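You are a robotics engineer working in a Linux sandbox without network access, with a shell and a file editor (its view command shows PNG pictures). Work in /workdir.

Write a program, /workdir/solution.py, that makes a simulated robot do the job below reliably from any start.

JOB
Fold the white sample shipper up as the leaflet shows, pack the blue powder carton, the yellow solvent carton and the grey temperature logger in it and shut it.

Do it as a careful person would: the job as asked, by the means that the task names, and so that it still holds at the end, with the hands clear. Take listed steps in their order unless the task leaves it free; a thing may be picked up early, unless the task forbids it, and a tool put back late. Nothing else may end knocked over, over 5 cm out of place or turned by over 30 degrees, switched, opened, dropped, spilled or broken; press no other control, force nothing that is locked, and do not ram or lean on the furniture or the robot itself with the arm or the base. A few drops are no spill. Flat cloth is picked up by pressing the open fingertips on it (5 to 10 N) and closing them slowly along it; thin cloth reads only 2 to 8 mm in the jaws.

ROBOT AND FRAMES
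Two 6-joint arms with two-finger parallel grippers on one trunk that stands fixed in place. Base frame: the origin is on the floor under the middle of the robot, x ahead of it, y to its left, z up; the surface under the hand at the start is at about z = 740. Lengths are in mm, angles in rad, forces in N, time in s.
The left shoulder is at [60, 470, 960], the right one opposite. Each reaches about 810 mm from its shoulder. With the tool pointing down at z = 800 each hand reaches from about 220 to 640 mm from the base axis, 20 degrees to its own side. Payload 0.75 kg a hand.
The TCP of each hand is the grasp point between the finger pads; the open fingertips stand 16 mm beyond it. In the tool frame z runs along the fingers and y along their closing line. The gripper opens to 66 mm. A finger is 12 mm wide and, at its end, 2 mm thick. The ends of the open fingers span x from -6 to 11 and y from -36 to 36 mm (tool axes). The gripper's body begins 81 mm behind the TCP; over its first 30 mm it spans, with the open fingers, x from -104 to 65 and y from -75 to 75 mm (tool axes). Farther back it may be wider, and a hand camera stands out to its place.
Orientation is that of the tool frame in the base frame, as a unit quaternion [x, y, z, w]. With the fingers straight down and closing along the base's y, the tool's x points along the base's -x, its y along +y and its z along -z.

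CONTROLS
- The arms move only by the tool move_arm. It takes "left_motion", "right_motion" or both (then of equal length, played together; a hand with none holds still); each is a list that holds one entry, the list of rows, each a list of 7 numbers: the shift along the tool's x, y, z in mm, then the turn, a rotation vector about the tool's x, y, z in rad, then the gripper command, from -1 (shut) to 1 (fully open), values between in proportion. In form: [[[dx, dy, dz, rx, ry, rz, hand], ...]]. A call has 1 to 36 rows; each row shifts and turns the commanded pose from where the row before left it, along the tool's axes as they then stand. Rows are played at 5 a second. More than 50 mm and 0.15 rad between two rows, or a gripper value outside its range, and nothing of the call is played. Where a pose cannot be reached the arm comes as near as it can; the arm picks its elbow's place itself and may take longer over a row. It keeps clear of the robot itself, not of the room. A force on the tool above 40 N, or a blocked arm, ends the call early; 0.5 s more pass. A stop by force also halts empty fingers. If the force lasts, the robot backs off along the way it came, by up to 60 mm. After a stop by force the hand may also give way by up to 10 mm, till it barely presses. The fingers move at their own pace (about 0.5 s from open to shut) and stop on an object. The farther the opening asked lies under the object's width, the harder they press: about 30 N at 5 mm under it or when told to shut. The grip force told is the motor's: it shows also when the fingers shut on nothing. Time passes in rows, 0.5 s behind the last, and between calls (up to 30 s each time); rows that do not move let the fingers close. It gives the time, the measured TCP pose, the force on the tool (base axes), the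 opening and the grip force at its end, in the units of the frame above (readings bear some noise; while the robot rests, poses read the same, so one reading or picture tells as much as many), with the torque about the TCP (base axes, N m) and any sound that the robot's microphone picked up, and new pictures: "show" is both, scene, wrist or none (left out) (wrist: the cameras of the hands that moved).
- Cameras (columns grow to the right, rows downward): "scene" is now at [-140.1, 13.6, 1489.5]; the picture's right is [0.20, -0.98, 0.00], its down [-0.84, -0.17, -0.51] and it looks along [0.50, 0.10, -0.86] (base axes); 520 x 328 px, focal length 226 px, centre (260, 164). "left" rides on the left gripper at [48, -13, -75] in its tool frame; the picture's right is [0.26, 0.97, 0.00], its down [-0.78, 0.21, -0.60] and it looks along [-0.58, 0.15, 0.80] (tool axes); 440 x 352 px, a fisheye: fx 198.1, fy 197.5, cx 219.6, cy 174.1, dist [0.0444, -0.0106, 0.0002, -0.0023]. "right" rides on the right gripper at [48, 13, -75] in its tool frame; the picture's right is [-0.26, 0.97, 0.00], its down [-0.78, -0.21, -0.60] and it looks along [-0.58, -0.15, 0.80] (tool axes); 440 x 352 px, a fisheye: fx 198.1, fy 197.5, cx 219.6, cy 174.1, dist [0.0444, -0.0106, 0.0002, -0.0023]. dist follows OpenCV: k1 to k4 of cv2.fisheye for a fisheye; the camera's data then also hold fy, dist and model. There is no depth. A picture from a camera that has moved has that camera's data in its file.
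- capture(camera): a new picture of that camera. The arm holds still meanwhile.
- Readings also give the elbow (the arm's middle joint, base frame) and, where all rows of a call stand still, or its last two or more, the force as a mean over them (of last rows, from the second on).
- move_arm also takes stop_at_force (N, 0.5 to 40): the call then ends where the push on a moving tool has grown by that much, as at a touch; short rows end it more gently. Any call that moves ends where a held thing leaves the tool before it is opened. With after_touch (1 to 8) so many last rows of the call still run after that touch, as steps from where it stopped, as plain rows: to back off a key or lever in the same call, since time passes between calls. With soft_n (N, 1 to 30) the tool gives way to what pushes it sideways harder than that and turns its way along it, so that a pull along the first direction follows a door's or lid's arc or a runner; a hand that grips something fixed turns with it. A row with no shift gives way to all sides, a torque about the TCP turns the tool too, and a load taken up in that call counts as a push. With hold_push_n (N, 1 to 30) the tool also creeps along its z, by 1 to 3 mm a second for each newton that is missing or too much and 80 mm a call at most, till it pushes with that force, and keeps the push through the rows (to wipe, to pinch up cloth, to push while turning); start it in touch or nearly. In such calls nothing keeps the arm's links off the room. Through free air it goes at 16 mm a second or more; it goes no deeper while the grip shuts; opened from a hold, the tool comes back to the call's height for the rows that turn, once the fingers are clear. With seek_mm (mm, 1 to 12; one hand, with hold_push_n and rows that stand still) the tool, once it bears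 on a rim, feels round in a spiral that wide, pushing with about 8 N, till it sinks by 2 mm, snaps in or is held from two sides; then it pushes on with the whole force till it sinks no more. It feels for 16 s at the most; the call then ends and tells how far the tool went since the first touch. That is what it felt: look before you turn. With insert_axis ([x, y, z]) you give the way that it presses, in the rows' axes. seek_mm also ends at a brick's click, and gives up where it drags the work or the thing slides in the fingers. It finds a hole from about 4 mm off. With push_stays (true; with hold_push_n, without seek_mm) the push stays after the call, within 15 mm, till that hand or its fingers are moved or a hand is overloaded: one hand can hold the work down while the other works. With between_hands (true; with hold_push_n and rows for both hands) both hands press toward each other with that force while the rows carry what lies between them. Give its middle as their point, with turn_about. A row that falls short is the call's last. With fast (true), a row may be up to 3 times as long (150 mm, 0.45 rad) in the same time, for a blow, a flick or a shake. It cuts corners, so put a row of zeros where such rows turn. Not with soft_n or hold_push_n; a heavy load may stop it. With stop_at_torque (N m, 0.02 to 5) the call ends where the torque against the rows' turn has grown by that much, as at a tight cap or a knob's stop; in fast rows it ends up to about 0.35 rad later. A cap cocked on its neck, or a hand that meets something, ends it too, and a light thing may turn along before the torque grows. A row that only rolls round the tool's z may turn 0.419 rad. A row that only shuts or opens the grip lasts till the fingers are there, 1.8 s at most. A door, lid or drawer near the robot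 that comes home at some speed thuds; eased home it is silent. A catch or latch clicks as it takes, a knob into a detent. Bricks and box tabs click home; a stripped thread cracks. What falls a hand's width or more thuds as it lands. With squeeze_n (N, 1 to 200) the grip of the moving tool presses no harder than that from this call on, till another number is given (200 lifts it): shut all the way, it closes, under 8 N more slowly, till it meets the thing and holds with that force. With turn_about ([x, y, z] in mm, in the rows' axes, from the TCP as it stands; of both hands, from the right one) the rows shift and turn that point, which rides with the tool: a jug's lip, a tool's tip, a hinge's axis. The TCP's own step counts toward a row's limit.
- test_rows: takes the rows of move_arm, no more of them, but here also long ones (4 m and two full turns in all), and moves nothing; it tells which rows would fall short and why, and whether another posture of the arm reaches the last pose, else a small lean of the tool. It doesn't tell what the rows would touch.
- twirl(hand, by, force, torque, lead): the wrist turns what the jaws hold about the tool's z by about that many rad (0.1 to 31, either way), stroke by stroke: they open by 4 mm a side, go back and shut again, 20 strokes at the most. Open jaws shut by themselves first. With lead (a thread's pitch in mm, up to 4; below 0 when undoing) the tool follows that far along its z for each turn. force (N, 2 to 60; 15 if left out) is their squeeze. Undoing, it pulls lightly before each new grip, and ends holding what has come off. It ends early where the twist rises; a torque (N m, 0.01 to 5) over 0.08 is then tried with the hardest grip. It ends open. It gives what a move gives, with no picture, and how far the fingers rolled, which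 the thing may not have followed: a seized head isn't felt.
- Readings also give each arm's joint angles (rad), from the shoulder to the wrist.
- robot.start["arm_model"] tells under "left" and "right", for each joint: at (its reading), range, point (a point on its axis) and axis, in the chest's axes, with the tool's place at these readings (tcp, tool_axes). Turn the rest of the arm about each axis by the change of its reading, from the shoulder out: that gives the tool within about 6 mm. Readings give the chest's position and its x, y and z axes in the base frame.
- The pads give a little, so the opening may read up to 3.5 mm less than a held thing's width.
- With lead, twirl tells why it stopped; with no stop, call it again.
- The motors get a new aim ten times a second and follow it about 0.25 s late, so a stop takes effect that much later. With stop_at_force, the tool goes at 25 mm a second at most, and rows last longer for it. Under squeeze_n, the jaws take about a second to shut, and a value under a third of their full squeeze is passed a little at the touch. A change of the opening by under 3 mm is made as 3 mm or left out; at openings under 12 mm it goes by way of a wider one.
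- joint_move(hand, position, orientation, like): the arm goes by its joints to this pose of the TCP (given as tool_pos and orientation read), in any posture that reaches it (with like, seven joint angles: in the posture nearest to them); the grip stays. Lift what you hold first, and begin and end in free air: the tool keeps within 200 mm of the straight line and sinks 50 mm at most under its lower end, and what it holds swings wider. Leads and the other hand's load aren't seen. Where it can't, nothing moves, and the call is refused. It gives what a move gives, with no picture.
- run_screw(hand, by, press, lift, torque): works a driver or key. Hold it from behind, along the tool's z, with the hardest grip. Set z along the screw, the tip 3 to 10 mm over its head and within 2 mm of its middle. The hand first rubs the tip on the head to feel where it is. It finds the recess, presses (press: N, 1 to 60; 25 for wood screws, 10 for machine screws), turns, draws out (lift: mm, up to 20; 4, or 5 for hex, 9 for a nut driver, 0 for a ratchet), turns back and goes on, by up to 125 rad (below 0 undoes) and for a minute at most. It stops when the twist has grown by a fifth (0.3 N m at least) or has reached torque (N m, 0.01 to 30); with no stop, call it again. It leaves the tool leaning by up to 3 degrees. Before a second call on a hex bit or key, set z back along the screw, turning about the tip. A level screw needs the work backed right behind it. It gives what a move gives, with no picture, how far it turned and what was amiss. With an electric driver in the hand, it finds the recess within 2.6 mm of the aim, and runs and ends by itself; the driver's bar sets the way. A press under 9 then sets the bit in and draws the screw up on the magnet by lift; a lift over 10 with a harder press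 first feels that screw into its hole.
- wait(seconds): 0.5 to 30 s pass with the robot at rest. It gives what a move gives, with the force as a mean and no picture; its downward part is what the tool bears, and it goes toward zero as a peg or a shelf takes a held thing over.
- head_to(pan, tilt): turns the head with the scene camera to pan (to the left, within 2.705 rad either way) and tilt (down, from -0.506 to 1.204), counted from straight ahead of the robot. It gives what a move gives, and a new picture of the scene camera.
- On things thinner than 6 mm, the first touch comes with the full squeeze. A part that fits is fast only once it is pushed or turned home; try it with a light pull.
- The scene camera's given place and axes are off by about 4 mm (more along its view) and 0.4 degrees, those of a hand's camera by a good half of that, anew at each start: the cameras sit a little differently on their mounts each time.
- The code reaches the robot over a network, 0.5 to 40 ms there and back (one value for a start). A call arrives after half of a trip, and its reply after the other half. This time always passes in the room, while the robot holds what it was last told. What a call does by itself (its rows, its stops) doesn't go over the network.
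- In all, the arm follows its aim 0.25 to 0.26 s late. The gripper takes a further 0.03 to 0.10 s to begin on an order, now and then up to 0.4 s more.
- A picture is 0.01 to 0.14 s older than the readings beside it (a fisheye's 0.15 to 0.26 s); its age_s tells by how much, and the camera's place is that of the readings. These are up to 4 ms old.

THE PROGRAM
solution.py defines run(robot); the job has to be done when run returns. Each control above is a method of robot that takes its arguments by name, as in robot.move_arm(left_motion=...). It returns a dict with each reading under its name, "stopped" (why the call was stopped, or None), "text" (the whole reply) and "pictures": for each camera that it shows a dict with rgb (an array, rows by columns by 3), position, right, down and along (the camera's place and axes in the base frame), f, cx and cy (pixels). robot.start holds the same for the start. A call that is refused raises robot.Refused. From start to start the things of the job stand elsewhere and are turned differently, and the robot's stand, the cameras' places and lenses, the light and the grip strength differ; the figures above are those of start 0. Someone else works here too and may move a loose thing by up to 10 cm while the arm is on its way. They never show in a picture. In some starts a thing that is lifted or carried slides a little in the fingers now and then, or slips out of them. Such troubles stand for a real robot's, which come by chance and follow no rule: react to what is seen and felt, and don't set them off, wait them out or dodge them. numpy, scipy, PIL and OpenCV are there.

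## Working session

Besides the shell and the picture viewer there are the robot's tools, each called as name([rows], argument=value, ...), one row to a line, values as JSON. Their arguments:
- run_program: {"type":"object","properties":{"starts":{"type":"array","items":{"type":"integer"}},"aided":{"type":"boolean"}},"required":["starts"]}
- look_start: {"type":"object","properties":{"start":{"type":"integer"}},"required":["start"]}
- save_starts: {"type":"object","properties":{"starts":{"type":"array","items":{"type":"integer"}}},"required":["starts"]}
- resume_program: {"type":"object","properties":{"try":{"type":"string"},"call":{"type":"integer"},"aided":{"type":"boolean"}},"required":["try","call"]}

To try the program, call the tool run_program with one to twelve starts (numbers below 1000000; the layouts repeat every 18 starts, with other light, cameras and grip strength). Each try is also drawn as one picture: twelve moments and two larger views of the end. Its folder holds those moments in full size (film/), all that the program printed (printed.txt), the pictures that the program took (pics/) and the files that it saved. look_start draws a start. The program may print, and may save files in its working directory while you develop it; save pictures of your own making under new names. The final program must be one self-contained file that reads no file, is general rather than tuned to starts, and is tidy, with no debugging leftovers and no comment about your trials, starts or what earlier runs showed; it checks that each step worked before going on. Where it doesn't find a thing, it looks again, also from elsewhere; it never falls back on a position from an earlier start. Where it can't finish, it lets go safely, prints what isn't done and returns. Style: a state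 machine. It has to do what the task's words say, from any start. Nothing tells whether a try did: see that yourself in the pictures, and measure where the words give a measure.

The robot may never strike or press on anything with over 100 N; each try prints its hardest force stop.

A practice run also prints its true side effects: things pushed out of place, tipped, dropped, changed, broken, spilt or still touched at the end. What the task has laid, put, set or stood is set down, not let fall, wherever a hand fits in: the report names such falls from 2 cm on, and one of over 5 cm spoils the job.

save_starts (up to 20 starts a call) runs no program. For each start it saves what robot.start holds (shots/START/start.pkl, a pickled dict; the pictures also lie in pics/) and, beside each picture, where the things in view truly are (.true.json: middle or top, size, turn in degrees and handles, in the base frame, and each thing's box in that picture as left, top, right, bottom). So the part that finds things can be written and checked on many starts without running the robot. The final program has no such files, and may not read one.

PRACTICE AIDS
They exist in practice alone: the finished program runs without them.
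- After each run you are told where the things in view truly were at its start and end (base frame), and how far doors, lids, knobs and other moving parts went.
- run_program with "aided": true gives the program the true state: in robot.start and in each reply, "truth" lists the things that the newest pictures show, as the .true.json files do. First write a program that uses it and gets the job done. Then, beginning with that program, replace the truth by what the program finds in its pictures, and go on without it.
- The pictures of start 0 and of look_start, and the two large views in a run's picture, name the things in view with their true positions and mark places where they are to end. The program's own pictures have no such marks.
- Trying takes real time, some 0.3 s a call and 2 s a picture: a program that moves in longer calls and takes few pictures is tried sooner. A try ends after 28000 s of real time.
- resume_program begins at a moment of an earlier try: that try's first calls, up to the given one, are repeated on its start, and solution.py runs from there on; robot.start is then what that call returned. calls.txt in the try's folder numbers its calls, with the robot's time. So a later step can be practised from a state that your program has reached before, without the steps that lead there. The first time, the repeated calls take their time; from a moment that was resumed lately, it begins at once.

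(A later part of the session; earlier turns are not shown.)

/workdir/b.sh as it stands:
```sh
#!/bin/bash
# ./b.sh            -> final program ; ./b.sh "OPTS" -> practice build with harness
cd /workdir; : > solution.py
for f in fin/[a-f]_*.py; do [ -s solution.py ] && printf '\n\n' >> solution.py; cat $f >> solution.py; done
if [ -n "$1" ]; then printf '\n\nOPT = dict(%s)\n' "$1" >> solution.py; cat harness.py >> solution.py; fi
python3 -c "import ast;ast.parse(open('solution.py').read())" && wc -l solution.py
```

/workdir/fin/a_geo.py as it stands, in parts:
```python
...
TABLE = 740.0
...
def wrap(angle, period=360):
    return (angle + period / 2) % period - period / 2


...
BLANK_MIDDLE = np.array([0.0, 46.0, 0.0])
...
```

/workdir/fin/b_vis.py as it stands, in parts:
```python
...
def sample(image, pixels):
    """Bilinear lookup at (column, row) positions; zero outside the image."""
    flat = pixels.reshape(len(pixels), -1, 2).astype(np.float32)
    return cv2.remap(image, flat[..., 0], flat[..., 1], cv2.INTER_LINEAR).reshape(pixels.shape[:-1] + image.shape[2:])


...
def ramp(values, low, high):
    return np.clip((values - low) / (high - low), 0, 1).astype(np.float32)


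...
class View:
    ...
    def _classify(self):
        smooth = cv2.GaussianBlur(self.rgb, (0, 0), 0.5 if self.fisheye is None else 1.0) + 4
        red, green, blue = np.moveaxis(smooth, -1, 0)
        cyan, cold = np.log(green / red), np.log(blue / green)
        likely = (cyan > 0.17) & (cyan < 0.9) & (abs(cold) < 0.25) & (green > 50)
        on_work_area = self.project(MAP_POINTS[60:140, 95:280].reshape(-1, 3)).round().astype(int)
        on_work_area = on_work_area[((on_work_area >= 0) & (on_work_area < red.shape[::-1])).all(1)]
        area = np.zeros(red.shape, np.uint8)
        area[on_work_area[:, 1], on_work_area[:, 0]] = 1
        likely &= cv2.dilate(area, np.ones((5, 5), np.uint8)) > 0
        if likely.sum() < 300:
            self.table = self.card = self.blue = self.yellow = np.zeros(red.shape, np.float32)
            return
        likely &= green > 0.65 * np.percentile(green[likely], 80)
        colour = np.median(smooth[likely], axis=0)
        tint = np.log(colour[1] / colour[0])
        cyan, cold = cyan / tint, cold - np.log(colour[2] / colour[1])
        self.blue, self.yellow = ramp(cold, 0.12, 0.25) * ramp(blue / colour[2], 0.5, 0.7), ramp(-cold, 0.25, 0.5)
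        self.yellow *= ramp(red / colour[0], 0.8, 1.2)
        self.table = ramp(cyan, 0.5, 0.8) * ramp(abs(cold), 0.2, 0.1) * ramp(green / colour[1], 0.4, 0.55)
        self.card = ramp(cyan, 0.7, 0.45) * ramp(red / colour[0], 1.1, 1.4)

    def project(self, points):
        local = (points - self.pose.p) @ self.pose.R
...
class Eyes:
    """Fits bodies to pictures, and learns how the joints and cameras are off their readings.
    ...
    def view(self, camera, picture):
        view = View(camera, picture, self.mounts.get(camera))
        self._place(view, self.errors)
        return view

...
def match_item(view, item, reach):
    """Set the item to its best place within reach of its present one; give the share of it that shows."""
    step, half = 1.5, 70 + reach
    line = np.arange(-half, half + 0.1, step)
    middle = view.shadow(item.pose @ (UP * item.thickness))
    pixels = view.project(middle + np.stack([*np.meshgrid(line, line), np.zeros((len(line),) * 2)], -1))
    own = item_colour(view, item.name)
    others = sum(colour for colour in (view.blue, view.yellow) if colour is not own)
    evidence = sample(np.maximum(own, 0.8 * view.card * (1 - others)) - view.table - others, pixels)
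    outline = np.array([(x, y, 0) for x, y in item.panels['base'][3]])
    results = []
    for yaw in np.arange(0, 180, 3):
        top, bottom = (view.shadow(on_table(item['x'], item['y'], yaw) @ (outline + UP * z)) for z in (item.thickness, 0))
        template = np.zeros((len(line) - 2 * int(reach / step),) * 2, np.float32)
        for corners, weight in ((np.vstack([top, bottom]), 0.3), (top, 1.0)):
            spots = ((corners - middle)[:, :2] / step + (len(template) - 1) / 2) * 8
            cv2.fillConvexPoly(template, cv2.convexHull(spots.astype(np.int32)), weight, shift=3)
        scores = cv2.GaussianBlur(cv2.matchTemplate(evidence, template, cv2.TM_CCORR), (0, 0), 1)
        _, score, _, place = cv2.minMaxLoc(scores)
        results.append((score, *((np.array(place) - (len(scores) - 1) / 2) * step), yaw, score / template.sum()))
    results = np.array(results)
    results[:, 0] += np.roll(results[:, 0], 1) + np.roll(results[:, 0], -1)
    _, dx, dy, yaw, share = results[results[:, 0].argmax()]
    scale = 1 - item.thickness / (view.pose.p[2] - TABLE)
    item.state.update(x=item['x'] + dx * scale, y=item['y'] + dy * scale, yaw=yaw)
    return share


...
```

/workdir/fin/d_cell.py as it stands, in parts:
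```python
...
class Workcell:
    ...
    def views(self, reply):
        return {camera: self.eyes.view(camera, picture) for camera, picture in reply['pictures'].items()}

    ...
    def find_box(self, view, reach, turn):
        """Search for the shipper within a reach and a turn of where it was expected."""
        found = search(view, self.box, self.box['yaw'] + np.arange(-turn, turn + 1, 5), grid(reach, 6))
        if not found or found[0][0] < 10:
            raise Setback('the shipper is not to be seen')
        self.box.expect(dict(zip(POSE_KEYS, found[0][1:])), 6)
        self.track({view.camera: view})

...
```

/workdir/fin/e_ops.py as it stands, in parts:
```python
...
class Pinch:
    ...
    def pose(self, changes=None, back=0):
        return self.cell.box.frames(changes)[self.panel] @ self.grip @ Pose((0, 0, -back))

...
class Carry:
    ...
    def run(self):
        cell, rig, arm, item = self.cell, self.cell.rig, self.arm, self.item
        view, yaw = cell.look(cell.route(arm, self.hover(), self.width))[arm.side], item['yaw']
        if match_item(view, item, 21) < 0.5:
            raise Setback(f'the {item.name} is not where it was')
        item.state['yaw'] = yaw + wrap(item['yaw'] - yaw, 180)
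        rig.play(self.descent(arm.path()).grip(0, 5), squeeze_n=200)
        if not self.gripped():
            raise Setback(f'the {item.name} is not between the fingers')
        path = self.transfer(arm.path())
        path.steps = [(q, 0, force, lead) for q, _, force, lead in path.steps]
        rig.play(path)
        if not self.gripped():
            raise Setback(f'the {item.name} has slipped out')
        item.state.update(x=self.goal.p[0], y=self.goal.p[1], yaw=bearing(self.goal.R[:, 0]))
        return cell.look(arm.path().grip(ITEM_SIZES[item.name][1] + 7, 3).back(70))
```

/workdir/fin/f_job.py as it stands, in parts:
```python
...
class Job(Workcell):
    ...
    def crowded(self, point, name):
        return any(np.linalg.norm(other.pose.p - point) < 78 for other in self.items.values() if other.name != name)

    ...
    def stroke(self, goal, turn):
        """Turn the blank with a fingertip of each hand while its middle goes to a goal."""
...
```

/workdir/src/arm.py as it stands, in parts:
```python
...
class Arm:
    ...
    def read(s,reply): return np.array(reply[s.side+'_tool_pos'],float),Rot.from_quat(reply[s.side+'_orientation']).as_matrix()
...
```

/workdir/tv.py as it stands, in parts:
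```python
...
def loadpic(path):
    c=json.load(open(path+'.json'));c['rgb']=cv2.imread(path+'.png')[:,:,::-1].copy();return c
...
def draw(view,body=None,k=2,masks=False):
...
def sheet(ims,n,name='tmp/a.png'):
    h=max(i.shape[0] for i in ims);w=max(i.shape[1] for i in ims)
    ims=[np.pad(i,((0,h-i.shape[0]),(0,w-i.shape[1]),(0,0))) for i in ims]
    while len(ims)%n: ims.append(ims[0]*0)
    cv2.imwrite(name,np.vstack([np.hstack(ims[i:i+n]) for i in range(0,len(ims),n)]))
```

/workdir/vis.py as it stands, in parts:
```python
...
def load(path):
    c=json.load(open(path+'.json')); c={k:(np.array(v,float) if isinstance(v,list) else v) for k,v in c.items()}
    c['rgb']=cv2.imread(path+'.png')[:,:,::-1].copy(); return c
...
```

```bash
cd /workdir && cat fin/f_job.py
```

```text
# ---------------------------------------------------------------------------- the job

class State(enum.Enum):
    """The steps of the job; each value says what is left undone if the job ends there."""

    SURVEY = 'finding the blank'
    CALIBRATE = 'calibrating the arms'
    CLEAR = 'moving the items out of the way'
    PLACE = 'bringing the blank between the hands'
    SIDES = 'raising the sides'
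    FRONT_EARS = 'folding the front ears in'
    BACK_EARS = 'folding the back ears in'
    FRONT_WALL = 'raising the front wall'
    LOCK = 'locking the inner wall'
    LID = 'raising the lid'
    TUCKS = 'folding the wings and the flap'
    PACK = 'packing the items'
    SHUT = 'shutting the lid'
    CHECK = 'checking the shipper'
    DONE = 'nothing'


PARKING_Y = -205
SLOTS = {'logger': 0, 'blue carton': -45, 'yellow carton': 45}
ROLLED = {'left side': 89, 'right side': 89, 'left front ear': 89, 'right front ear': 89,
          'front wall': 90, 'wall top': 86, 'inner wall': 94}


class Job(Workcell):
    """One method for each state; it does its step, checks it and gives the next state."""

    def __init__(self, robot):
        super().__init__(robot)
        self.state, self.packed, self.holding_tray = State.SURVEY, [], False

    # ------------------------------------------------------------------------ getting ready

    def survey(self):
        for arm in self.rig.arms:
            self.rig.settle(arm, arm.rest)
        for pan in HEAD_PANS:
            view = self.overview(pan)
            self.box.expect({'x': 420, 'y': 200, 'yaw': 0}, 200)
            try:
                self.find_box(view, 260, 180)
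            except Setback:
                continue
            self.table = Table(view, self.box)
            return State.CALIBRATE
        raise Setback('the blank is not to be seen')

    def calibrate_arms(self):
        self.calibrate(3)
        return State.CLEAR

    def crowded(self, point, name):
        return any(np.linalg.norm(other.pose.p - point) < 78 for other in self.items.values() if other.name != name)

    def parked(self, item):
        return item.points()[:, 1].max() < PARKING_Y and item['x'] > 280 and not self.crowded(item.pose.p, item.name)

    def free_places(self, item, xs, ys):
        spots = [(x, y) for y in ys for x in xs
                 if self.table.margin((x, y)) > 36 and not self.crowded((x, y, TABLE), item.name)]
        return [on_table(x, y, yaw) for x, y in spots[:8] for yaw in (0, 180, 30, 210, -30, 150)]

    def clear(self):
        self.find_items(SLOTS)
        in_the_way = [item for item in self.items.values() if not self.parked(item)]
        if not in_the_way:
            return State.PLACE
        item = min(in_the_way, key=lambda item: item['y'])
        try:
            carry = Carry(self, self.right, item, self.free_places(item, range(310, 600, 15), (-244, -330)), 42)
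        except Unreachable:
            carry = Carry(self, self.left, item, self.free_places(item, range(300, 460, 30), (-30, 20)), 42)
        carry.run()
        self.withdraw()
        return State.CLEAR

    def drag(self, goal):
        """Draw the blank's middle to a goal with one fingertip."""
        to_box = self.box.pose.R.T
        spot = BLANK_MIDDLE + to_box @ [np.clip(340 - (self.box.pose @ BLANK_MIDDLE)[0], -50, 50), 0, 0]
        self.hold_down(self.left, spot[:2], 180 - self.box['yaw'], (to_box @ [0, 15, 0])[:2], 10)
        self.feel(self.left, CARD)
        shift = goal - self.box.pose @ BLANK_MIDDLE
        self.rig.play(self.left.path().by(shift, 18).pause(2))
        self.box.expect({'x': self.box['x'] + shift[0], 'y': self.box['y'] + shift[1]}, 20)
        self.lift_off(self.left)
        self.find_box(self.overview(), 60, 30)

    def stroke(self, goal, turn):
        """Turn the blank with a fingertip of each hand while its middle goes to a goal."""
        def tips(arm, part, height):
            middle = self.box.pose @ BLANK_MIDDLE * (1 - part) + goal * part
            spot = middle - arm.sign * 75 * level(90 + turn * (part - 0.5)) + UP * height
            return tips_at(spot, pointing(180, (0, -20 * arm.sign)))

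        arms = self.rig.arms
        self.track(self.look(*(self.route(arm, tips(arm, 0, 70), 0) for arm in arms)))
        self.rig.play(*(arm.path().line(tips(arm, 0, 15)).line(tips(arm, 0, CARD), 6) for arm in arms))
        self.rig.play(*(arm.path().press(-10 * UP) for arm in arms), squeeze_n=200)
        for arm in arms:
            self.feel(arm, CARD)
        travel = np.linalg.norm(goal - self.box.pose @ BLANK_MIDDLE) + abs(turn) * 75 * RAD
        paths = [arm.path() for arm in arms]
        for part, path in itertools.product(steps_to(0, travel, 9) / travel, paths):
            drag = unit(tips(path.arm, part, 0).p - tips(path.arm, part - 0.01, 0).p)
            path.to(tips(path.arm, part, CARD), 3 * drag - 10 * UP)
        self.rig.play(*(path.pause(2) for path in paths))
        yaw = self.box['yaw'] + turn
        self.box.expect(dict(zip(POSE_KEYS, (*(goal - rz(yaw) @ BLANK_MIDDLE)[:2], yaw))), 8)
        views = self.look(*(arm.path().press(NO_FORCE, 2).back(70) for arm in arms))
        self.find_box(views['scene'], 24, 15)
        self.track(views)

    def slide(self, x, y, yaw):
        """Bring the blank to a station while its middle panels still lie flat."""
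        goal = on_table(x, y, yaw) @ BLANK_MIDDLE
        turning_place = np.array([np.clip(self.table.back - 245, 310, 430), 45, TABLE])
        for _ in range(8):
            middle, turn = self.box.pose @ BLANK_MIDDLE, wrap(yaw - self.box['yaw'])
            strokes = np.ceil(abs(turn) / 62)
            target = turning_place if strokes > 1 else goal
            if abs(turn) < 4 and np.linalg.norm(goal - middle) < 9:
                return self.withdraw()
            if np.linalg.norm(target - middle) > 110:
                self.withdraw()
                self.drag(turning_place)
            else:
                self.stroke(target, turn / max(strokes, 1))
        raise Setback('the blank does not follow the fingertips')

    def sides_station(self):
        return np.clip(self.table.back - 255, 335, 400), 0, -55

    def place(self):
        self.slide(*self.sides_station())
        self.calibrate(5)
        return State.SIDES

    # ------------------------------------------------------------------------ the tray

    def sides(self):
        for worker, holder in (self.rig.arms, self.rig.arms[::-1]):
            if self.box[worker.side + ' side'] < 70:
                self.slide(*self.sides_station())
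                self.hold_down(holder, (holder.sign * 30, SideWall.Y), -90, (holder.sign * 20, 0), 22)
                SideWall(self, worker).work()
                self.lift_off(holder)
                self.withdraw()
        return State.FRONT_EARS

    def ears(self, worker, end, y):
        for side, sign in SIGN.items():
            ear = f'{side} {end} ear'
            if self.box[ear] < 72:
                pinch = Pinch(self, worker, ear, (sign * 111.5, y), 90 + 90 * sign, worker.sign)
                pinch.take(30)
                pinch.fold(150, {side + ' side': 85})
                if self.box[ear] < 72:
                    raise Setback(f'the {ear} has sprung back')

    def front_ears(self):
        self.slide(370, -22, 0)
        self.hold_down(self.left, (0, 165), 90, (0, 20))
        self.ears(self.right, 'front', -89)
        self.lift_off(self.left)
        self.withdraw()
        return State.BACK_EARS

    def back_ears(self):
        self.slide(375, 40, 0)
        self.hold_down(self.right, (0, -120), 180, (0, -25))
        self.ears(self.left, 'back', 86)
        self.lift_off(self.right)
        self.withdraw()
        return State.FRONT_WALL

    def rock(self, top=42):
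        """Tip the blank up by its left side, so that the table bends the front wall and leaves it raised."""
        pinch = Pinch(self, self.left, 'left side', (-113, 15), -15, 1)
        pinch.take(30)
        hinge = self.box.pose @ np.array([0, -59, 0])
        tipped = lambda angle: about(hinge, rot(level(self.box['yaw']) * angle)) @ pinch.pose()
        for first, last, rows in ((0, top, 25), (top, 0, 0)):
            path = self.left.path()
            for angle in steps_to(first, last, 4):
                path.line(tipped(angle))
            self.rig.play(path.pause(rows))
        self.track(pinch.release(), [{'front wall': angle} for angle in (0, 15, 28)])

    def front_wall(self):
        """Push the front wall up, roll the inner wall over it and bring its tabs to their slots."""
        self.slide(375, 40, 0)
        if self.box['front wall'] < 12:
            self.rock()
        if self.box['front wall'] < 12:
            raise Setback('the front wall stays down')
        self.hold_down(self.left, (0, 47), -90, (0, 36))
        arm, in_box = self.right, self.box.pose.R
        finger = lambda y, z, width, lean=0: self.over((0, y, z), 180, (0, -lean), width / 2)
        under = lambda angle, width, lean: finger(-63 - np.interp(angle, (0, 40), (86, 79)) * cos(angle),
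                                                  1 + np.interp(angle, (0, 40), (86, 79)) * sin(angle), width, lean)
        start = max(3, min(self.box['front wall'], 50) - 14)
        self.track(self.look(self.route(arm, finger(-180, 70, 0, 25), 0)))
        path = arm.path().line(finger(-180, 25, 0, 25)).line(under(start, 0, 25), 10)
        for angle in steps_to(start, 88, 7):
            width, lean = np.interp(angle, (55, 88), (0, 46)), np.interp(angle, (35, 88), (25, 0))
            path.grip(width).line(under(angle, width, lean), force=in_box @ [0, 1.5 * sin(angle), 1.5 * cos(angle)])
        path.grip(OPEN)
        for angle in range(0, 91, 15):
            y, z = -60 + angle / 45 + 35 * sin(angle) - 1.5 * cos(angle), 44.4 + 35 * cos(angle) + 1.5 * sin(angle)
            path.line(finger(y, z, OPEN), force=in_box @ [0, 3 * cos(angle), -3 * sin(angle)])
        for angle in range(10, 51, 10):
            y, z = -52.5 + 36 * cos(angle) + 1.5 * sin(angle), 44.4 - 36 * sin(angle) + 1.5 * cos(angle)
            width = min(OPEN, y - np.interp(angle, (0, 30, 50), (-88, -90, -74)))
            path.grip(width).line(finger(y, z, width), force=in_box @ [0, -5 * sin(angle), -5 * cos(angle)])
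        self.rig.play(path.grip(38).line(finger(-28, 10, 38), 3, in_box @ [0, -2, -4]).pause(2))
        self.rig.play(arm.path().grip(30).line(finger(-32, 10, 30), force=NO_FORCE).grip(0).line(finger(-50.7, 10, 9.7), 2).pause(4))
        if not 6 < self.rig.opening(arm) < 13:
            raise Setback('the inner wall is not folded against the front wall')
        path = arm.path().ease(-UP, 2).pause(2)
        for push in (8, 15, 21):
            path.line(finger(-50.7, 10 - push / 4, 9.7), 1, -push * UP).pause(3)
        self.rig.play(path, squeeze_n=8)
        self.rig.play(arm.path().grip(30, 3).press(NO_FORCE, 3), squeeze_n=200)
        self.lift_off(arm, self.left)
        self.box.expect(ROLLED, 3)
        self.withdraw()
        return State.LOCK

    def press_rim(self):
        """Press on the top of the front wall, which drives the tabs home."""
        at = lambda z: self.over((0, RIM_Y, z), 180)
        self.track(self.look(self.route(self.right, at(RIM_Z + 45), 0)))
        path = self.right.path().line(at(RIM_Z + 10)).line(at(RIM_Z + 1), 3)
        for push in (6, 12, 20):
            path.line(at(RIM_Z + 1 - push / 8), force=-push * UP).pause(2)
        self.rig.play(path)
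        self.lift_off(self.right)

    def lock(self):
        self.press_rim()
        if self.rig.clicks < 2:
            raise Setback('the tabs have not clicked home')
        self.box.expect(ROLLED, 1)
        return State.LID

    # ------------------------------------------------------------------------ the lid

    def on_wall(self, z=20):
        return self.over((0, RIM_Y, z), 180)

    def move_tray(self, x, y, yaw):
        """Pinch the front wall with the right hand, and slide the tray to a station."""
        arm = self.right
        if not self.holding_tray:
            self.track(self.look(self.route(arm, self.on_wall(85), 36)))
            self.rig.play(arm.path().line(self.on_wall(), 12).grip(0, 4), squeeze_n=200)
            if not 6 < self.rig.opening(arm) < 13:
                raise Setback('the front wall is not between the fingers')
            self.holding_tray = True
        self.box.expect({'x': x, 'y': y, 'yaw': self.box['yaw'] + wrap(yaw - self.box['yaw'])}, 2)
        self.track(self.look(arm.path().press(-4 * UP, 1).line(self.on_wall(), 10)))

    def let_tray_go(self):
        self.rig.play(self.right.path().grip(30, 3).press(NO_FORCE, 1).back(65))
        self.holding_tray = False

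    def wing(self, sign):
        side = 'left' if sign < 0 else 'right'
        return Pinch(self, self.left, side + ' wing', (sign * 109, 181), -90 - 28 * sign, -1)

    def lid(self):
        """Tip the tray to get the lid off the table, take it by a wing, raise it and fold that wing."""
        self.move_tray(385, 10, 32)
        edge = self.box.pose @ np.array([0, -60.5, 0])
        tipped = lambda angle: about(edge, rot(level(self.box['yaw']) * angle))
        path, pinch, start = self.right.path().press(NO_FORCE, 1), self.wing(1), self.box['back wall']
        for angle in steps_to(0, 22, 3):
            path.line(tipped(angle) @ self.on_wall())
        self.rig.play(path)
        pinch.take(56, tipped(22))
        left, right = self.left.path(), self.right.path()
        for part in steps_to(0, 1, 0.06):
            tilt = tipped(22 * max(0, 1 - 2 * part))
            left.to(tilt @ pinch.pose({'back wall': start + (90 - start) * part}))
            right.to(tilt @ self.on_wall(), -4 * part * UP)
        self.rig.play(left, right)
        self.rig.wait(6)
        path = self.left.path()
        for angle in steps_to(90, 52, 5):
            path.line(pinch.pose({'back wall': angle}))
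        self.rig.play(path)
        self.box.expect({'back wall': 44}, 5)
        pinch.fold(153, {'back wall': 52})
        return State.TUCKS

    def tucks(self):
        flap = Pinch(self, self.left, 'flap', (-45, 232), -55, -1)
        for pinch, top, wall, station in ((self.wing(1), 153, 52, (385, 10, 32)), (self.wing(-1), 153, 52, (385, 18, -40)),
                                          (flap, 103, 46, (385, 18, -40))):
            if self.box[pinch.panel] < SPRING_BACK * top - 16:
                if abs(wrap(station[2] - self.box['yaw'])) > 10 or not self.holding_tray:
                    self.rig.play(self.route(self.left, self.left.rest))
                    self.move_tray(*station)
                pinch.take(50)
                pinch.fold(top, {'back wall': wall})
                return State.TUCKS
        self.rig.play(self.route(self.left, self.left.rest))
        self.move_tray(385, -30, 0)
        self.let_tray_go()
        self.withdraw()
        return State.PACK

    def pack(self):
        waiting = [name for name in SLOTS if name not in self.packed]
        if not waiting:
            return State.SHUT
        self.find_items(waiting)
        name = waiting[0]
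        goals = [self.box.pose @ Pose((SLOTS[name], 2, CARD), rz(yaw)) for yaw in (90, -90)]
        self.track(Carry(self, self.right, self.items[name], goals, 56).run())
        self.packed.append(name)
        self.withdraw()
        return State.PACK

    def shut(self):
        """Bring the lid down with the left hand and tuck the flap in with the right."""
        left, right, rig = self.left, self.right, self.rig

        def outside(panel, y, changes, gap=0):
            return self.box.pose.inverse() @ (self.box.frames(changes)[panel] @ np.array([0, y, -gap]))

        def on_lid(wall, lid, lean=40, width=55, gap=0):
            return self.over(outside('lid', 150, {'back wall': wall, 'lid': lid}, gap), 180, (0, lean), -width / 2 - 2)

        def on_flap(lid, flap, gap=0):
            return self.over(outside('flap', 231, {'back wall': 90, 'lid': lid, 'flap': flap}, gap), 180, (0, -42), 2)

        on_rim = lambda back, z: self.over((0, RIM_Y - back, z), 180, (0, -52), -2)
        on_top = lambda y, z: self.over((0, y, z), 180, (0, -20))
        wall, lid = self.box['back wall'] - 3, self.box['lid']
        behind = self.over((0, 230, 85), 180, (0, 69))
        self.track(self.look(self.route(right, on_rim(10, 90), 0), self.route(left, behind, 0)))
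        in_box = self.box.pose.R
        rig.play(right.path().line(on_rim(0, 56)).line(on_rim(0, RIM_Z), 4).press(-20 * UP))
        path = left.path().line(on_lid(wall, lid, 69, 0, 2), 12)
        for part in steps_to(0, 1, 0.125):
            path.line(on_lid(wall + (90 - wall) * part, lid + (10 - lid) * part, 69 - 24 * part, 0))
        for angle in steps_to(10, 58, 5.5):
            width, lean = np.interp(angle, (10, 40), (0, 55)), np.interp(angle, (10, 40), (45, 40))
            path.grip(width).line(on_lid(90, angle, lean, width), force=in_box @ [0, -3 * cos(angle), -3 * sin(angle)])
        rig.play(path)
        rig.play(right.path().press(NO_FORCE, 2).line(on_rim(8, 52), 4).line(on_rim(40, 56)))
        rig.play(left.path().line(on_lid(90, 65), 2, -3 * UP).pause(2))
        path = right.path().line(on_flap(65, 50, 14)).line(on_flap(65, 58), 5)
        for angle in steps_to(58, 112, 7):
            path.line(on_flap(65, angle), force=in_box @ [0, 5, 0])
        rig.play(path)
        lowering, tucking = left.path(), right.path()
        for angle in steps_to(65, 76, 2.2):
            lowering.to(on_lid(90, angle))
            tucking.to(on_flap(angle, 112 - 0.6 * (angle - 65)))
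        rig.play(lowering, tucking)
        path = right.path().press(NO_FORCE, 2).by(in_box @ [0, -20, 12], 7).line(on_top(-50, 100)).line(on_top(-35, 75))
        rig.play(path.line(on_top(-38, 49), 5, -6 * UP).pause(4))
        self.lift_off(left)
        self.lift_off(right)
        self.box.expect({'back wall': 89, 'lid': 91, 'flap': 88}, 4)
        self.withdraw()
        return State.CHECK

    def check(self):
        self.rig.wait(5)
        self.track({'scene': self.overview()})
        return State.DONE

    # ------------------------------------------------------------------------ the state machine

    def let_go(self):
        """Open whatever pinches, and draw both hands back."""
        self.holding_tray = False
        for arm in self.rig.arms:
            opening = self.rig.opening(arm)
            self.rig.regain(arm, min(OPEN, opening + 16) if opening > 0.8 else 0)

    def recover(self):
        self.let_go()
        if self.table is not None:
            self.withdraw()
            self.find_box(self.overview(), 110, 40)

    def run(self):
        steps = {State.SURVEY: self.survey, State.CALIBRATE: self.calibrate_arms, State.CLEAR: self.clear,
                 State.PLACE: self.place, State.SIDES: self.sides, State.FRONT_EARS: self.front_ears,
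                 State.BACK_EARS: self.back_ears, State.FRONT_WALL: self.front_wall, State.LOCK: self.lock,
                 State.LID: self.lid, State.TUCKS: self.tucks, State.PACK: self.pack, State.SHUT: self.shut,
                 State.CHECK: self.check}
        visits, upset = collections.Counter(), False
        while self.state is not State.DONE and visits[self.state] < 12:
            visits[self.state] += 1
            try:
                if upset:
                    self.recover()
                self.state, upset = steps[self.state](), False
            except Setback as setback:
                print(f'Setback while {self.state.value}: {setback}.')
                upset = True
        if self.state is State.DONE:
            print('The shipper is folded, packed and shut.')
        else:
            self.let_go()
            print(f'Not done: {self.state.value} and all that follows.')


def run(robot):
    Job(robot).run()
```

```bash
cd /workdir && ls runs/039_start0 runs/039_start0/pics | head -80; cat runs/039_start0/printed.txt | head -40; cat mont.py; cat tv.py
```

```text
runs/039_start0:
calls.txt
film
film.png
pics
printed.txt
snap0.pkl
snap12.pkl
snap18.pkl
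snap26.pkl
snap3.pkl
snap34.pkl
snap42.pkl
snap50.pkl
solution.py

runs/039_start0/pics:
000_left.json
000_left.png
000_right.json
000_right.png
000_scene.json
000_scene.png
003_scene.json
003_scene.png
004_left.json
004_left.png
006_left.json
006_left.png
008_left.json
008_left.png
011_right.json
011_right.png
013_right.json
013_right.png
014_right.json
014_right.png
017_scene.json
017_scene.png
018_scene.json
018_scene.png
019_right.json
019_right.png
019_scene.json
019_scene.png
023_right.json
023_right.png
023_scene.json
023_scene.png
025_scene.json
025_scene.png
026_right.json
026_right.png
026_scene.json
026_scene.png
033_scene.json
033_scene.png
034_scene.json
034_scene.png
035_right.json
035_right.png
035_scene.json
035_scene.png
042_scene.json
042_scene.png
043_scene.json
043_scene.png
044_right.json
044_right.png
044_scene.json
044_scene.png
051_scene.json
051_scene.png
052_scene.json
052_scene.png
053_right.json
053_right.png
053_scene.json
053_scene.png
060_scene.json
== 0 SURVEY t=0 real=0
3 survey.find_box 188-0 at 362 279 6 err 7 1 -0 
== 3 CALIBRATE t=5 real=7
12 calibrate_arms.calibrate 178-0 at 362 279 6 err 7 -0 -0 
12 cal 696-0 at 362 279 6 err -7 8 0  [-0.  -0.2  0.5 -3.   2.4  0.5] [-0.4 -0.5  0.5  4.2 -0.4  2.1]
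== 12 CLEAR t=41 real=33
13 items logg 227 -56 51 (err -6 7 -3) blue 314 -67 117 (err -4 12 2) yell 310 30 54 (err -2 8 1)
14 match 0.68 blue 311 -71 114 (err -7 8 -1)
== 18 CLEAR t=60 real=48
19 items logg 227 -56 51 (err -6 7 -3) blue 307 -242 177 (err -6 11 -2) yell 309 29 54 (err -3 7 1)
20 match 0.44 logg 230 -56 54 (err -3 7 0)
20 SETBACK [('clear', 1403), ('run', 1313)]
Setback while moving the items out of the way: the logger is not where it was.
26 recover.find_box 184-0 at 362 279 6 err -5 7 0 
== 26 CLEAR t=77 real=61
27 items logg 227 -56 51 (err -6 7 -3) blue 307 -242 177 (err -6 11 -2) yell 309 30 54 (err -3 8 1)
28 match 0.45 logg 230 -56 54 (err -3 7 0)
28 SETBACK [('clear', 1403), ('run', 1313)]
Setback while moving the items out of the way: the logger is not where it was.
34 recover.find_box 185-0 at 362 279 6 err -6 7 0 
== 34 CLEAR t=94 real=73
35 items logg 227 -56 51 (err -6 7 -3) blue 306 -241 177 (err -7 12 -2) yell 309 29 54 (err -3 7 1)
36 match 0.42 logg 230 -56 54 (err -3 7 0)
36 SETBACK [('clear', 1403), ('run', 1313)]
Setback while moving the items out of the way: the logger is not where it was.
42 recover.find_box 184-0 at 362 279 6 err -6 7 0 
== 42 CLEAR t=111 real=85
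43 items logg 227 -56 51 (err -6 7 -3) blue 307 -242 177 (err -6 11 -2) yell 309 30 54 (err -3 8 1)
44 match 0.43 logg 230 -56 54 (err -3 7 0)
44 SETBACK [('clear', 1403), ('run', 1313)]
Setback while moving the items out of the way: the logger is not where it was.
50 recover.find_box 185-0 at 362 279 6 err -7 7 0 
== 50 CLEAR t=128 real=97
51 items logg 227 -56 51 (err -6 7 -3) blue 307 -242 177 (err -6 11 -2) yell 309 29 54 (err -3 7 1)
52 match 0.44 logg 230 -56 54 (err -3 7 0)
52 SETBACK [('clear', 1403), ('run', 1313)]
the logger is not where it was
halted
END t=134 real=102 at 362 279 6 err -7 7 0 
import sys,cv2,numpy as np
d=sys.argv[1];k=float(sys.argv[2]);n=int(sys.argv[3]);ims=[]
for f in sys.argv[4:]:
    im=cv2.imread(f'runs/{d}/pics/{f}.png')
    if 'scene' in f: im=cv2.resize(im[80:230,165:352],(440,352),interpolation=cv2.INTER_CUBIC)
    else: im=im[::-1,::-1]
    im=cv2.resize((255*(im/255.)**.8).astype(np.uint8),None,fx=k,fy=k,interpolation=cv2.INTER_CUBIC);cv2.putText(im,f,(3,14),0,.5,(0,255,255),1);ims.append(im)
while len(ims)%n: ims.append(ims[0]*0)
cv2.imwrite('tmp/a.png',np.vstack([np.hstack(ims[i:i+n]) for i in range(0,len(ims),n)]))
import json,pickle,time,sys
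exec(open('fin/a_geo.py').read());exec(open('fin/b_vis.py').read())
np.set_printoptions(precision=2,suppress=True,linewidth=200,legacy='1.25')
def loadpic(path):
    c=json.load(open(path+'.json'));c['rgb']=cv2.imread(path+'.png')[:,:,::-1].copy();return c
def truth(n): return {t['name']:t for t in json.load(open(f'shots/{n}/pics/000_scene.true.json'))['things']}
def draw(view,body=None,k=2,masks=False):
    im=view.rgb.copy()
    if masks: im=np.stack([view.card*255,view.table*160+view.yellow*255,view.blue*255+view.table*100],-1).clip(0,255)
    im=cv2.resize(im.astype(np.uint8),None,fx=k,fy=k,interpolation=cv2.INTER_CUBIC)
    if body:
        o=Outline(view,body)
        if len(o.points):
            off,f=o.find_edges(view,2)
            for p,g in zip(o.pixels,f): cv2.circle(im,tuple(((p+.5)*k).astype(int)),1,(255,0,255) if g else (255,160,0),-1)
    return im[:,:,::-1]
def sheet(ims,n,name='tmp/a.png'):
    h=max(i.shape[0] for i in ims);w=max(i.shape[1] for i in ims)
    ims=[np.pad(i,((0,h-i.shape[0]),(0,w-i.shape[1]),(0,0))) for i in ims]
    while len(ims)%n: ims.append(ims[0]*0)
    cv2.imwrite(name,np.vstack([np.hstack(ims[i:i+n]) for i in range(0,len(ims),n)]))
```

```bash
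cd /workdir && cat > tmp/v.py <<'E'
exec(open('tv.py').read())
ims=[]
for f in ('019_right','026_right'):
    p=loadpic('runs/039_start0/pics/'+f)
    st=pickle.load(open('shots/0/start.pkl','rb'))
    e=Eyes(st);v=e.view('right',p)
    ims+=[draw(v,k=1),draw(v,k=1,masks=True)]
sheet(ims,2)
E
python3 tmp/v.py
```

```text
(no output)
```

View /workdir/tmp/a.png

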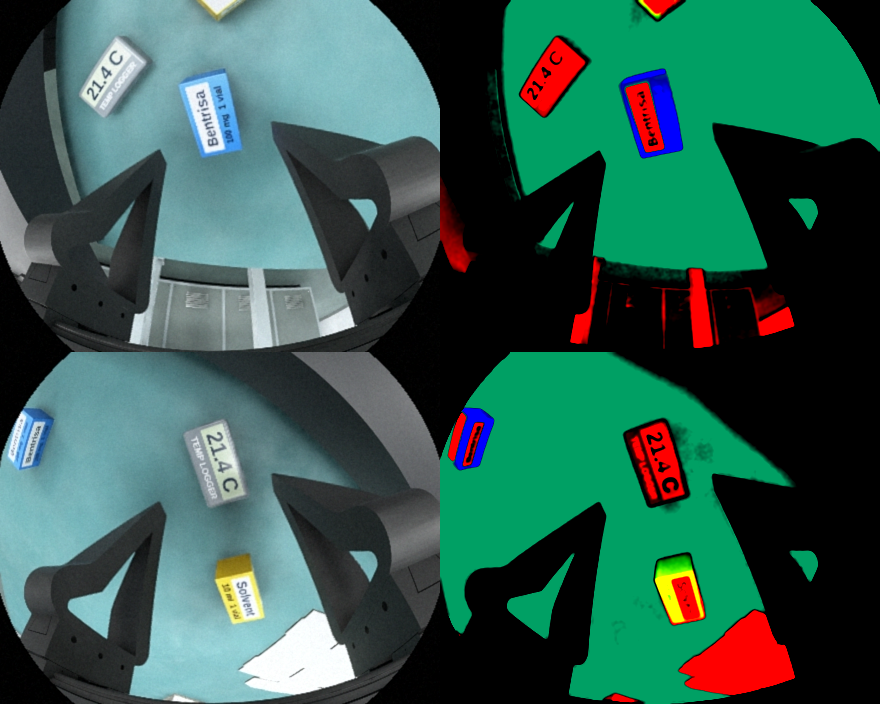

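```bash
cd /workdir && python3 - <<'E'
import re
p='fin/b_vis.py';s=open(p).read()
s=s.replace("self.table = self.card = self.blue = self.yellow = np.zeros(red.shape, np.float32)","self.table = self.card = self.grey = self.blue = self.yellow = np.zeros(red.shape, np.float32)")
s=s.replace("""        self.card = ramp(cyan, 0.7, 0.45) * ramp(red / colour[0], 1.1, 1.4)
""","""        self.card = ramp(cyan, 0.7, 0.45) * ramp(red / colour[0], 1.1, 1.4)
        self.grey = ramp(cyan, 0.7, 0.45) * ramp(red / colour[0], 0.85, 1.15)
""")
s=s.replace("evidence = sample(np.maximum(own, 0.8 * view.card * (1 - others)) - view.table - others, pixels)","evidence = sample(np.maximum(own, 0.8 * view.grey * (1 - others)) - view.table - others, pixels)")
open(p,'w').write(s)
p='fin/e_ops.py';s=open(p).read()
s=s.replace("match_item(view, item, 21) < 0.5","match_item(view, item, 21) < 0.35")
open(p,'w').write(s)
E
./b.sh "stop='FRONT_EARS', resume='039_start0/snap18', setbacks=2"
```

```text
1852 solution.py
```

resume_program(try="039_start0", call=18, aided=true)

```text
start 0: the program ran to its end; ended at 309 s after 85 calls; force stops 0; side effects: none; picture: runs/040_start0/film.png
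truly, at the start (base frame, mm): white sample shipper middle [362.0, 279.0, 741.0], turned 6.0 degrees; blue powder carton middle [318.0, -79.0, 755.0], turned 115.0 degrees; white sample shipper inside top [362.0, 281.0, 743.0], turned 6.0 degrees; yellow solvent carton middle [312.0, 22.0, 755.0], turned 53.0 degrees; grey temperature logger middle [233.0, -63.0, 749.0], turned 54.0 degrees; white sample shipper inner wall middle [375.0, 149.0, 741.0], turned to 0.0 degrees (shut 90.0, open 0.0); white sample shipper left front ear middle [263.0, 186.0, 741.0], turned to -0.0 degrees (shut 90.0, open 0.0); white sample shipper wall top middle [372.0, 174.0, 741.0], turned to -0.0 degrees (shut 90.0, open 0.0); white sample shipper front wall middle [370.0, 198.0, 741.0], turned to -0.0 degrees (shut 90.0, open 0.0); white sample shipper right back ear middle [462.0, 369.0, 741.0], turned to 0.0 degrees (shut 90.0, open 0.0); white sample shipper right lid wing middle [444.0, 446.0, 741.0], turned to 0.0 degrees (shut 90.0, open 0.0); white sample shipper back wall middle [354.0, 359.0, 741.0], turned to -0.0 degrees (shut 90.0, open 0.0); white sample shipper right side middle [470.0, 289.0, 741.0], turned to 0.0 degrees (shut 90.0, open 0.0); white sample shipper lid middle [347.0, 434.0, 741.0], turned to -0.0 degrees (shut 90.0, open 0.0); white sample shipper left side middle [254.0, 268.0, 741.0], turned to 0.0 degrees (shut 90.0, open 0.0); white sample shipper lid flap middle [340.0, 505.0, 741.0], turned to 0.0 degrees (shut 90.0, open 0.0)
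truly, at the end (base frame, mm): white sample shipper middle [352.0, -9.0, 742.0], turned -53.0 degrees; blue powder carton middle [474.0, -255.0, 755.0], turned 179.0 degrees; white sample shipper inside top [354.0, -8.0, 743.0], turned -53.0 degrees; yellow solvent carton middle [555.0, -256.0, 755.0], turned -1.0 degrees; grey temperature logger middle [387.0, -253.0, 749.0], turned -1.0 degrees; white sample shipper left lid wing middle [419.0, 165.0, 742.0], turned to 0.5 degrees (shut 90.0, open 0.0); white sample shipper right front ear middle [342.0, -132.0, 763.0], turned to -0.1 degrees (shut 90.0, open 0.0); white sample shipper left side middle [297.0, 62.0, 763.0], turned to 79.5 degrees (shut 90.0, open 0.0)
truly, parts that move: white sample shipper inner wall turns from 90 (shut) to 0 (open) degrees: 0 at the start, 0 to 0 on the way, -0 at the end; white sample shipper left front ear turns from 90 (shut) to 0 (open) degrees: -0 at the start, -2 to 0.3 on the way, -1.2 at the end; white sample shipper wall top turns from 90 (shut) to 0 (open) degrees: -0 at the start, -0.1 to -0 on the way, -0.1 at the end; white sample shipper front wall turns from 90 (shut) to 0 (open) degrees: -0 at the start, -0 to 0.3 on the way, 0.1 at the end; white sample shipper right back ear turns from 90 (shut) to 0 (open) degrees: 0 at the start, -0.2 to 0.4 on the way, -0.2 at the end; white sample shipper right lid wing turns from 90 (shut) to 0 (open) degrees: 0 at the start, 0 to 0.5 on the way, 0.4 at the end; white sample shipper back wall turns from 90 (shut) to 0 (open) degrees: -0 at the start, -0 to 0.2 on the way, 0.1 at the end; white sample shipper right side turns from 90 (shut) to 0 (open) degrees: 0 at the start, 0 to 133.9 on the way, 78.5 at the end
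== 18 CLEAR t=60 real=36
19 items logg 229 -56 54 (err -4 7 0) blue 307 -242 177 (err -6 11 -2) yell 310 30 54 (err -2 8 1)
20 match 0.62 logg 230 -56 54 (err -3 7 0)
== 24 CLEAR t=78 real=50
25 items logg 384 -241 177 (err -3 12 -2) blue 309 -242 177 (err -4 11 -2) yell 310 30 54 (err -2 8 1)
26 match 0.76 blue 310 -247 0 (err -3 6 1)
== 30 CLEAR t=95 real=64
31 items logg 383 -241 177 (err -4 12 -2) blue 467 -241 177 (err -7 14 -2) yell 309 30 54 (err -3 8 1)
32 match 0.86 yell 303 31 54 (err -9 9 1)
== 36 CLEAR t=120 real=83
37 items logg 383 -241 0 (err -4 12 1) blue 468 -243 177 (err -6 12 -2) yell 552 -244 0 (err -3 12 1)
== 37 PLACE t=121 real=84
38 drag.hold_down 242-0 at 362 279 6 err -8 9 0 
39 drag.feel left miss 0.1
42 drag.find_box 156-0 at 362 -6 6 err -4 9 1 
43 slide.stroke 346-0 at 362 -6 6 err -5 10 1 
45 stroke.feel left miss -1.3
45 stroke.feel right miss 0.2
47 stroke.find_box 150-0 at 357 -21 -30 err -6 9 1 
47 slide.stroke 352-0 at 357 -21 -30 err -6 8 1 
48 slide.stroke 345-0 at 357 -21 -30 err -6 8 1 
50 stroke.feel left miss -0.5
50 stroke.feel right miss -0.2
52 stroke.find_box 137-0 at 353 -14 -46 err -5 8 0 
52 slide.stroke 342-0 at 353 -14 -46 err -7 8 0 
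53 slide.stroke 322-0 at 353 -14 -46 err -7 8 0 
55 stroke.feel left miss -0.2
55 stroke.feel right miss 1.0
57 stroke.find_box 140-0 at 351 -8 -53 err -4 8 1 
57 slide.stroke 336-0 at 351 -8 -53 err -7 8 1 
71 place.calibrate 180-0 at 351 -8 -53 err -5 7 1 
71 cal 1811-0 at 351 -8 -53 err -4 6 0  [ 0.1  0.1  0.1 -2.8  2.5  0.4] [-1.2 -0.4  0.5  5.3 -0.5  0.8]
== 71 SIDES t=211 real=171
72 sides.hold_down 233-0 at 351 -8 -53 err -3 6 1 
74 sides.work 182-0 at 351 -8 -53 err -4 6 0 
75 bite.feel left miss -0.5
79 sides.work 169-0 170-0 170-0 at 354 -10 -53 err -4 6 1 LS30(-1)
80 bite.feel left miss -0.4
85 sides.work 134-54 132-54 131-56 142-0 at 354 -11 -53 err -4 7 1 LS80(-3)
88 sides.hold_down 163-0 at 353 -11 -53 err -3 7 1 
90 sides.work 191-0 at 353 -12 -53 err -3 7 1 
91 bite.feel right miss 0.4
95 sides.work 184-0 182-0 181-0 at 353 -11 -53 err -3 7 1 RS29(-2)
96 bite.feel right miss 0.1
101 sides.work 139-45 119-46 178-0 176-0 at 353 -10 -52 err -4 6 -0 RS78(-2)
== 103 FRONT_EARS t=309 real=261
halted
END t=309 real=261 at 352 -9 -53 err -3 5 1 LS80(-2) RS78(-2)
```

```bash
cd /workdir && python3 - <<'E'
p='fin/f_job.py';s=open(p).read()
s=s.replace("""    def crowded(self, point, name):
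        return any(np.linalg.norm(other.pose.p - point) < 78 for other in self.items.values() if other.name != name)
""","""    def room(self, point, item):
        \"\"\"How far the other items are from a point.\"\"\"
        return min(np.linalg.norm(other.pose.p - point) for other in self.items.values() if other is not item)
""")
s=s.replace("and not self.crowded(item.pose.p, item.name)","and self.room(item.pose.p, item) > 62")
s=s.replace("and not self.crowded((x, y, TABLE), item.name)]","and self.room((x, y, TABLE), item) > 78]")
s=s.replace("""        yaw = self.box['yaw'] + turn
""","""        yaw = self.box['yaw'] + turn * FOLLOWS
""")
s=s.replace("self.find_box(views['scene'], 24, 15)","self.find_box(views['scene'], 30, 25)")
s=s.replace("""        for _ in range(8):
            middle, turn = self.box.pose @ BLANK_MIDDLE, wrap(yaw - self.box['yaw'])
            strokes = np.ceil(abs(turn) / 62)
            target = turning_place if strokes > 1 else goal
""","""        for _ in range(12):
            middle, turn = self.box.pose @ BLANK_MIDDLE, wrap(yaw - self.box['yaw'])
            target = turning_place if abs(turn) > 62 else goal
""")
s=s.replace("self.stroke(target, turn / max(strokes, 1))","self.stroke(target, np.clip(turn / FOLLOWS, -62, 62))")
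s=s.replace("PARKING_Y = -205\n","PARKING_Y = -205\nFOLLOWS = 0.75\n")
open(p,'w').write(s)
E
./b.sh "resume='040_start0/snap103', setbacks=1"
```

```text
1853 solution.py
```

resume_program(try="040_start0", call=103, aided=true)

```text
start 0: the program ran to its end; ended at 771 s after 128 calls; force stops 0; side effects: none; picture: runs/041_start0/film.png
truly, at the start (base frame, mm): white sample shipper middle [362.0, 279.0, 741.0], turned 6.0 degrees; blue powder carton middle [318.0, -79.0, 755.0], turned 115.0 degrees; white sample shipper inside top [362.0, 281.0, 743.0], turned 6.0 degrees; yellow solvent carton middle [312.0, 22.0, 755.0], turned 53.0 degrees; grey temperature logger middle [233.0, -63.0, 749.0], turned 54.0 degrees; white sample shipper inner wall middle [375.0, 149.0, 741.0], turned to 0.0 degrees (shut 90.0, open 0.0); white sample shipper left front ear middle [263.0, 186.0, 741.0], turned to -0.0 degrees (shut 90.0, open 0.0); white sample shipper wall top middle [372.0, 174.0, 741.0], turned to -0.0 degrees (shut 90.0, open 0.0); white sample shipper front wall middle [370.0, 198.0, 741.0], turned to -0.0 degrees (shut 90.0, open 0.0); white sample shipper right back ear middle [462.0, 369.0, 741.0], turned to 0.0 degrees (shut 90.0, open 0.0); white sample shipper right lid wing middle [444.0, 446.0, 741.0], turned to 0.0 degrees (shut 90.0, open 0.0); white sample shipper back wall middle [354.0, 359.0, 741.0], turned to -0.0 degrees (shut 90.0, open 0.0); white sample shipper right side middle [470.0, 289.0, 741.0], turned to 0.0 degrees (shut 90.0, open 0.0); white sample shipper lid middle [347.0, 434.0, 741.0], turned to -0.0 degrees (shut 90.0, open 0.0); white sample shipper left side middle [254.0, 268.0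, 741.0], turned to 0.0 degrees (shut 90.0, open 0.0); white sample shipper lid flap middle [340.0, 505.0, 741.0], turned to 0.0 degrees (shut 90.0, open 0.0)
truly, at the end (base frame, mm): white sample shipper inside top [387.0, -37.0, 743.0], turned -1.0 degrees; white sample shipper wall top middle [386.0, -95.0, 785.0], turned to 77.6 degrees (shut 90.0, open 0.0); white sample shipper front wall middle [386.0, -98.0, 763.0], turned to 89.5 degrees (shut 90.0, open 0.0); white sample shipper inner wall middle [386.0, -91.0, 765.0], turned to 101.3 degrees (shut 90.0, open 0.0); white sample shipper lid flap middle [386.0, -87.0, 768.0], turned to 86.7 degrees (shut 90.0, open 0.0)
truly, parts that move: white sample shipper inner wall turns from 90 (shut) to 0 (open) degrees: 0 at the start, 0 to 111.3 on the way, 101.3 at the end; white sample shipper left front ear turns from 90 (shut) to 0 (open) degrees: -0 at the start, -2 to 149.8 on the way, 89.5 at the end; white sample shipper wall top turns from 90 (shut) to 0 (open) degrees: -0 at the start, -0.5 to 87.2 on the way, 77.6 at the end; white sample shipper front wall turns from 90 (shut) to 0 (open) degrees: -0 at the start, -1.6 to 90.2 on the way, 89.5 at the end; white sample shipper right back ear turns from 90 (shut) to 0 (open) degrees: 0 at the start, -0.4 to 145.9 on the way, 89.5 at the end; white sample shipper right lid wing turns from 90 (shut) to 0 (open) degrees: 0 at the start, -1 to 150.1 on the way, 87.3 at the end; white sample shipper back wall turns from 90 (shut) to 0 (open) degrees: -0 at the start, -0.4 to 90.6 on the way, 87 at the end; white sample shipper right side turns from 90 (shut) to 0 (open) degrees: 0 at the start, 0 to 133.9 on the way, 89 at the end
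4 7 0 
144 ears.fold 264-0 261-0 249-0 at 379 30 0 err -3 7 0 LBE86(-1)
145 ears.take 258-0 at 379 30 0 err -4 7 0 
150 ears.fold 275-0 255-5 248-11 at 379 30 0 err -4 8 0 RBE86(-1)
== 152 FRONT_WALL t=480 real=371
153 rock.take 232-0 at 379 29 0 err -3 5 0 
157 front_wall.rock 226-0 227-0 227-0 at 382 22 -1 err -4 6 1 FW18(+2)
158 front_wall.hold_down 273-0 at 382 22 -1 err -7 5 1 
160 front_wall 254-0 at 383 20 -1 err -6 7 1 
== 166 LOCK t=535 real=421
167 lock.press_rim 225-0 at 383 23 0 err -5 6 0 IW104(-10) LFE90(-1) WT74(+12) FW90(-1) LS88(-1) RS88(-0) RFE90(-0)
168 press_rim.play heard: click, click
== 169 LID t=545 real=428
170 lid.move_tray 225-0 at 382 22 -1 err -4 6 1 IW98(-4) WT80(+5)
172 lid.move_tray 179-0 at 390 3 31 err -5 7 -0 IW100(-6) WT80(+6)
182 lid.fold 253-0 254-0 222-28 at 390 2 31 err -3 8 0 BW41(-0) LBE89(-2) IW101(-6) RW87(-3) WT80(+7)
== 182 TUCKS t=593 real=483
184 tucks.move_tray 130-0 at 391 12 -40 err -5 7 0 IW101(-6) WT80(+7)
185 tucks.take 153-0 at 389 12 -40 err -5 6 0 IW101(-6) WT80(+7)
190 tucks.fold 171-0 162-16 143-35 at 388 11 -40 err -5 8 0 LW88(-1) FL-6(+6) IW101(-6) WT80(+7)
== 190 TUCKS t=626 real=525
191 tucks.take 159-0 at 388 11 -40 z743 tilt0 err -5 8 -0 FL-6(+5) IW101(-7) WT80(+7)
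196 tucks.fold 199-1 195-0 162-12 at 387 12 -40 z743 tilt1 err -2 8 0 FL58(-0) IW102(-8) WT79(+7)
== 196 TUCKS t=652 real=553
198 tucks.move_tray 189-0 at 387 -36 -1 err -4 7 1 IW102(-8) WT79(+7)
== 200 PACK t=663 real=563
201 items logg 384 -244 0 (err -3 9 1) blue 470 -245 0 (err -4 10 1) yell 553 -246 0 (err -2 10 1)
202 match 0.70 logg 385 -246 0 (err -2 7 1)
205 pack 175-0 at 387 -36 -1 err -3 8 1 IW101(-8) WT77(+8)
== 206 PACK t=686 real=579
207 items blue 468 -244 0 (err -6 11 1) yell 553 -247 0 (err -2 9 1)
208 match 0.74 blue 473 -248 0 (err -1 7 1)
211 pack 162-0 at 387 -36 -1 err -4 8 1 IW101(-8) WT77(+9)
== 212 PACK t=710 real=594
213 items yell 550 -246 0 (err -5 10 1)
214 match 0.82 yell 553 -249 0 (err -2 7 1)
217 pack 199-0 at 387 -36 -1 err -3 7 1 IW101(-8) WT77(+9)
== 218 PACK t=732 real=609
== 218 SHUT t=732 real=609
219 shut 191-0 at 387 -36 -1 err -4 8 1 IW101(-8) WT77(+9)
== 229 CHECK t=764 real=636
231 check 161-0 at 386 -39 -1 err -2 12 1 LID93(-4) FL87(+1) BW87(+5) IW101(-7) WT78(+8) RBE90(-3)
The shipper is folded, packed and shut.
END t=771 real=639 at 386 -39 -1 err -2 12 1 LW88(-1) LID93(-4) FL87(+1) BW87(+5) LBE90(-2) IW101(-7) LFE90(-3) RW87(-0) WT78(+8) FW90(-2) LS89(+1) RBE90(-3) RS89(-0) RFE90(-1)
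```

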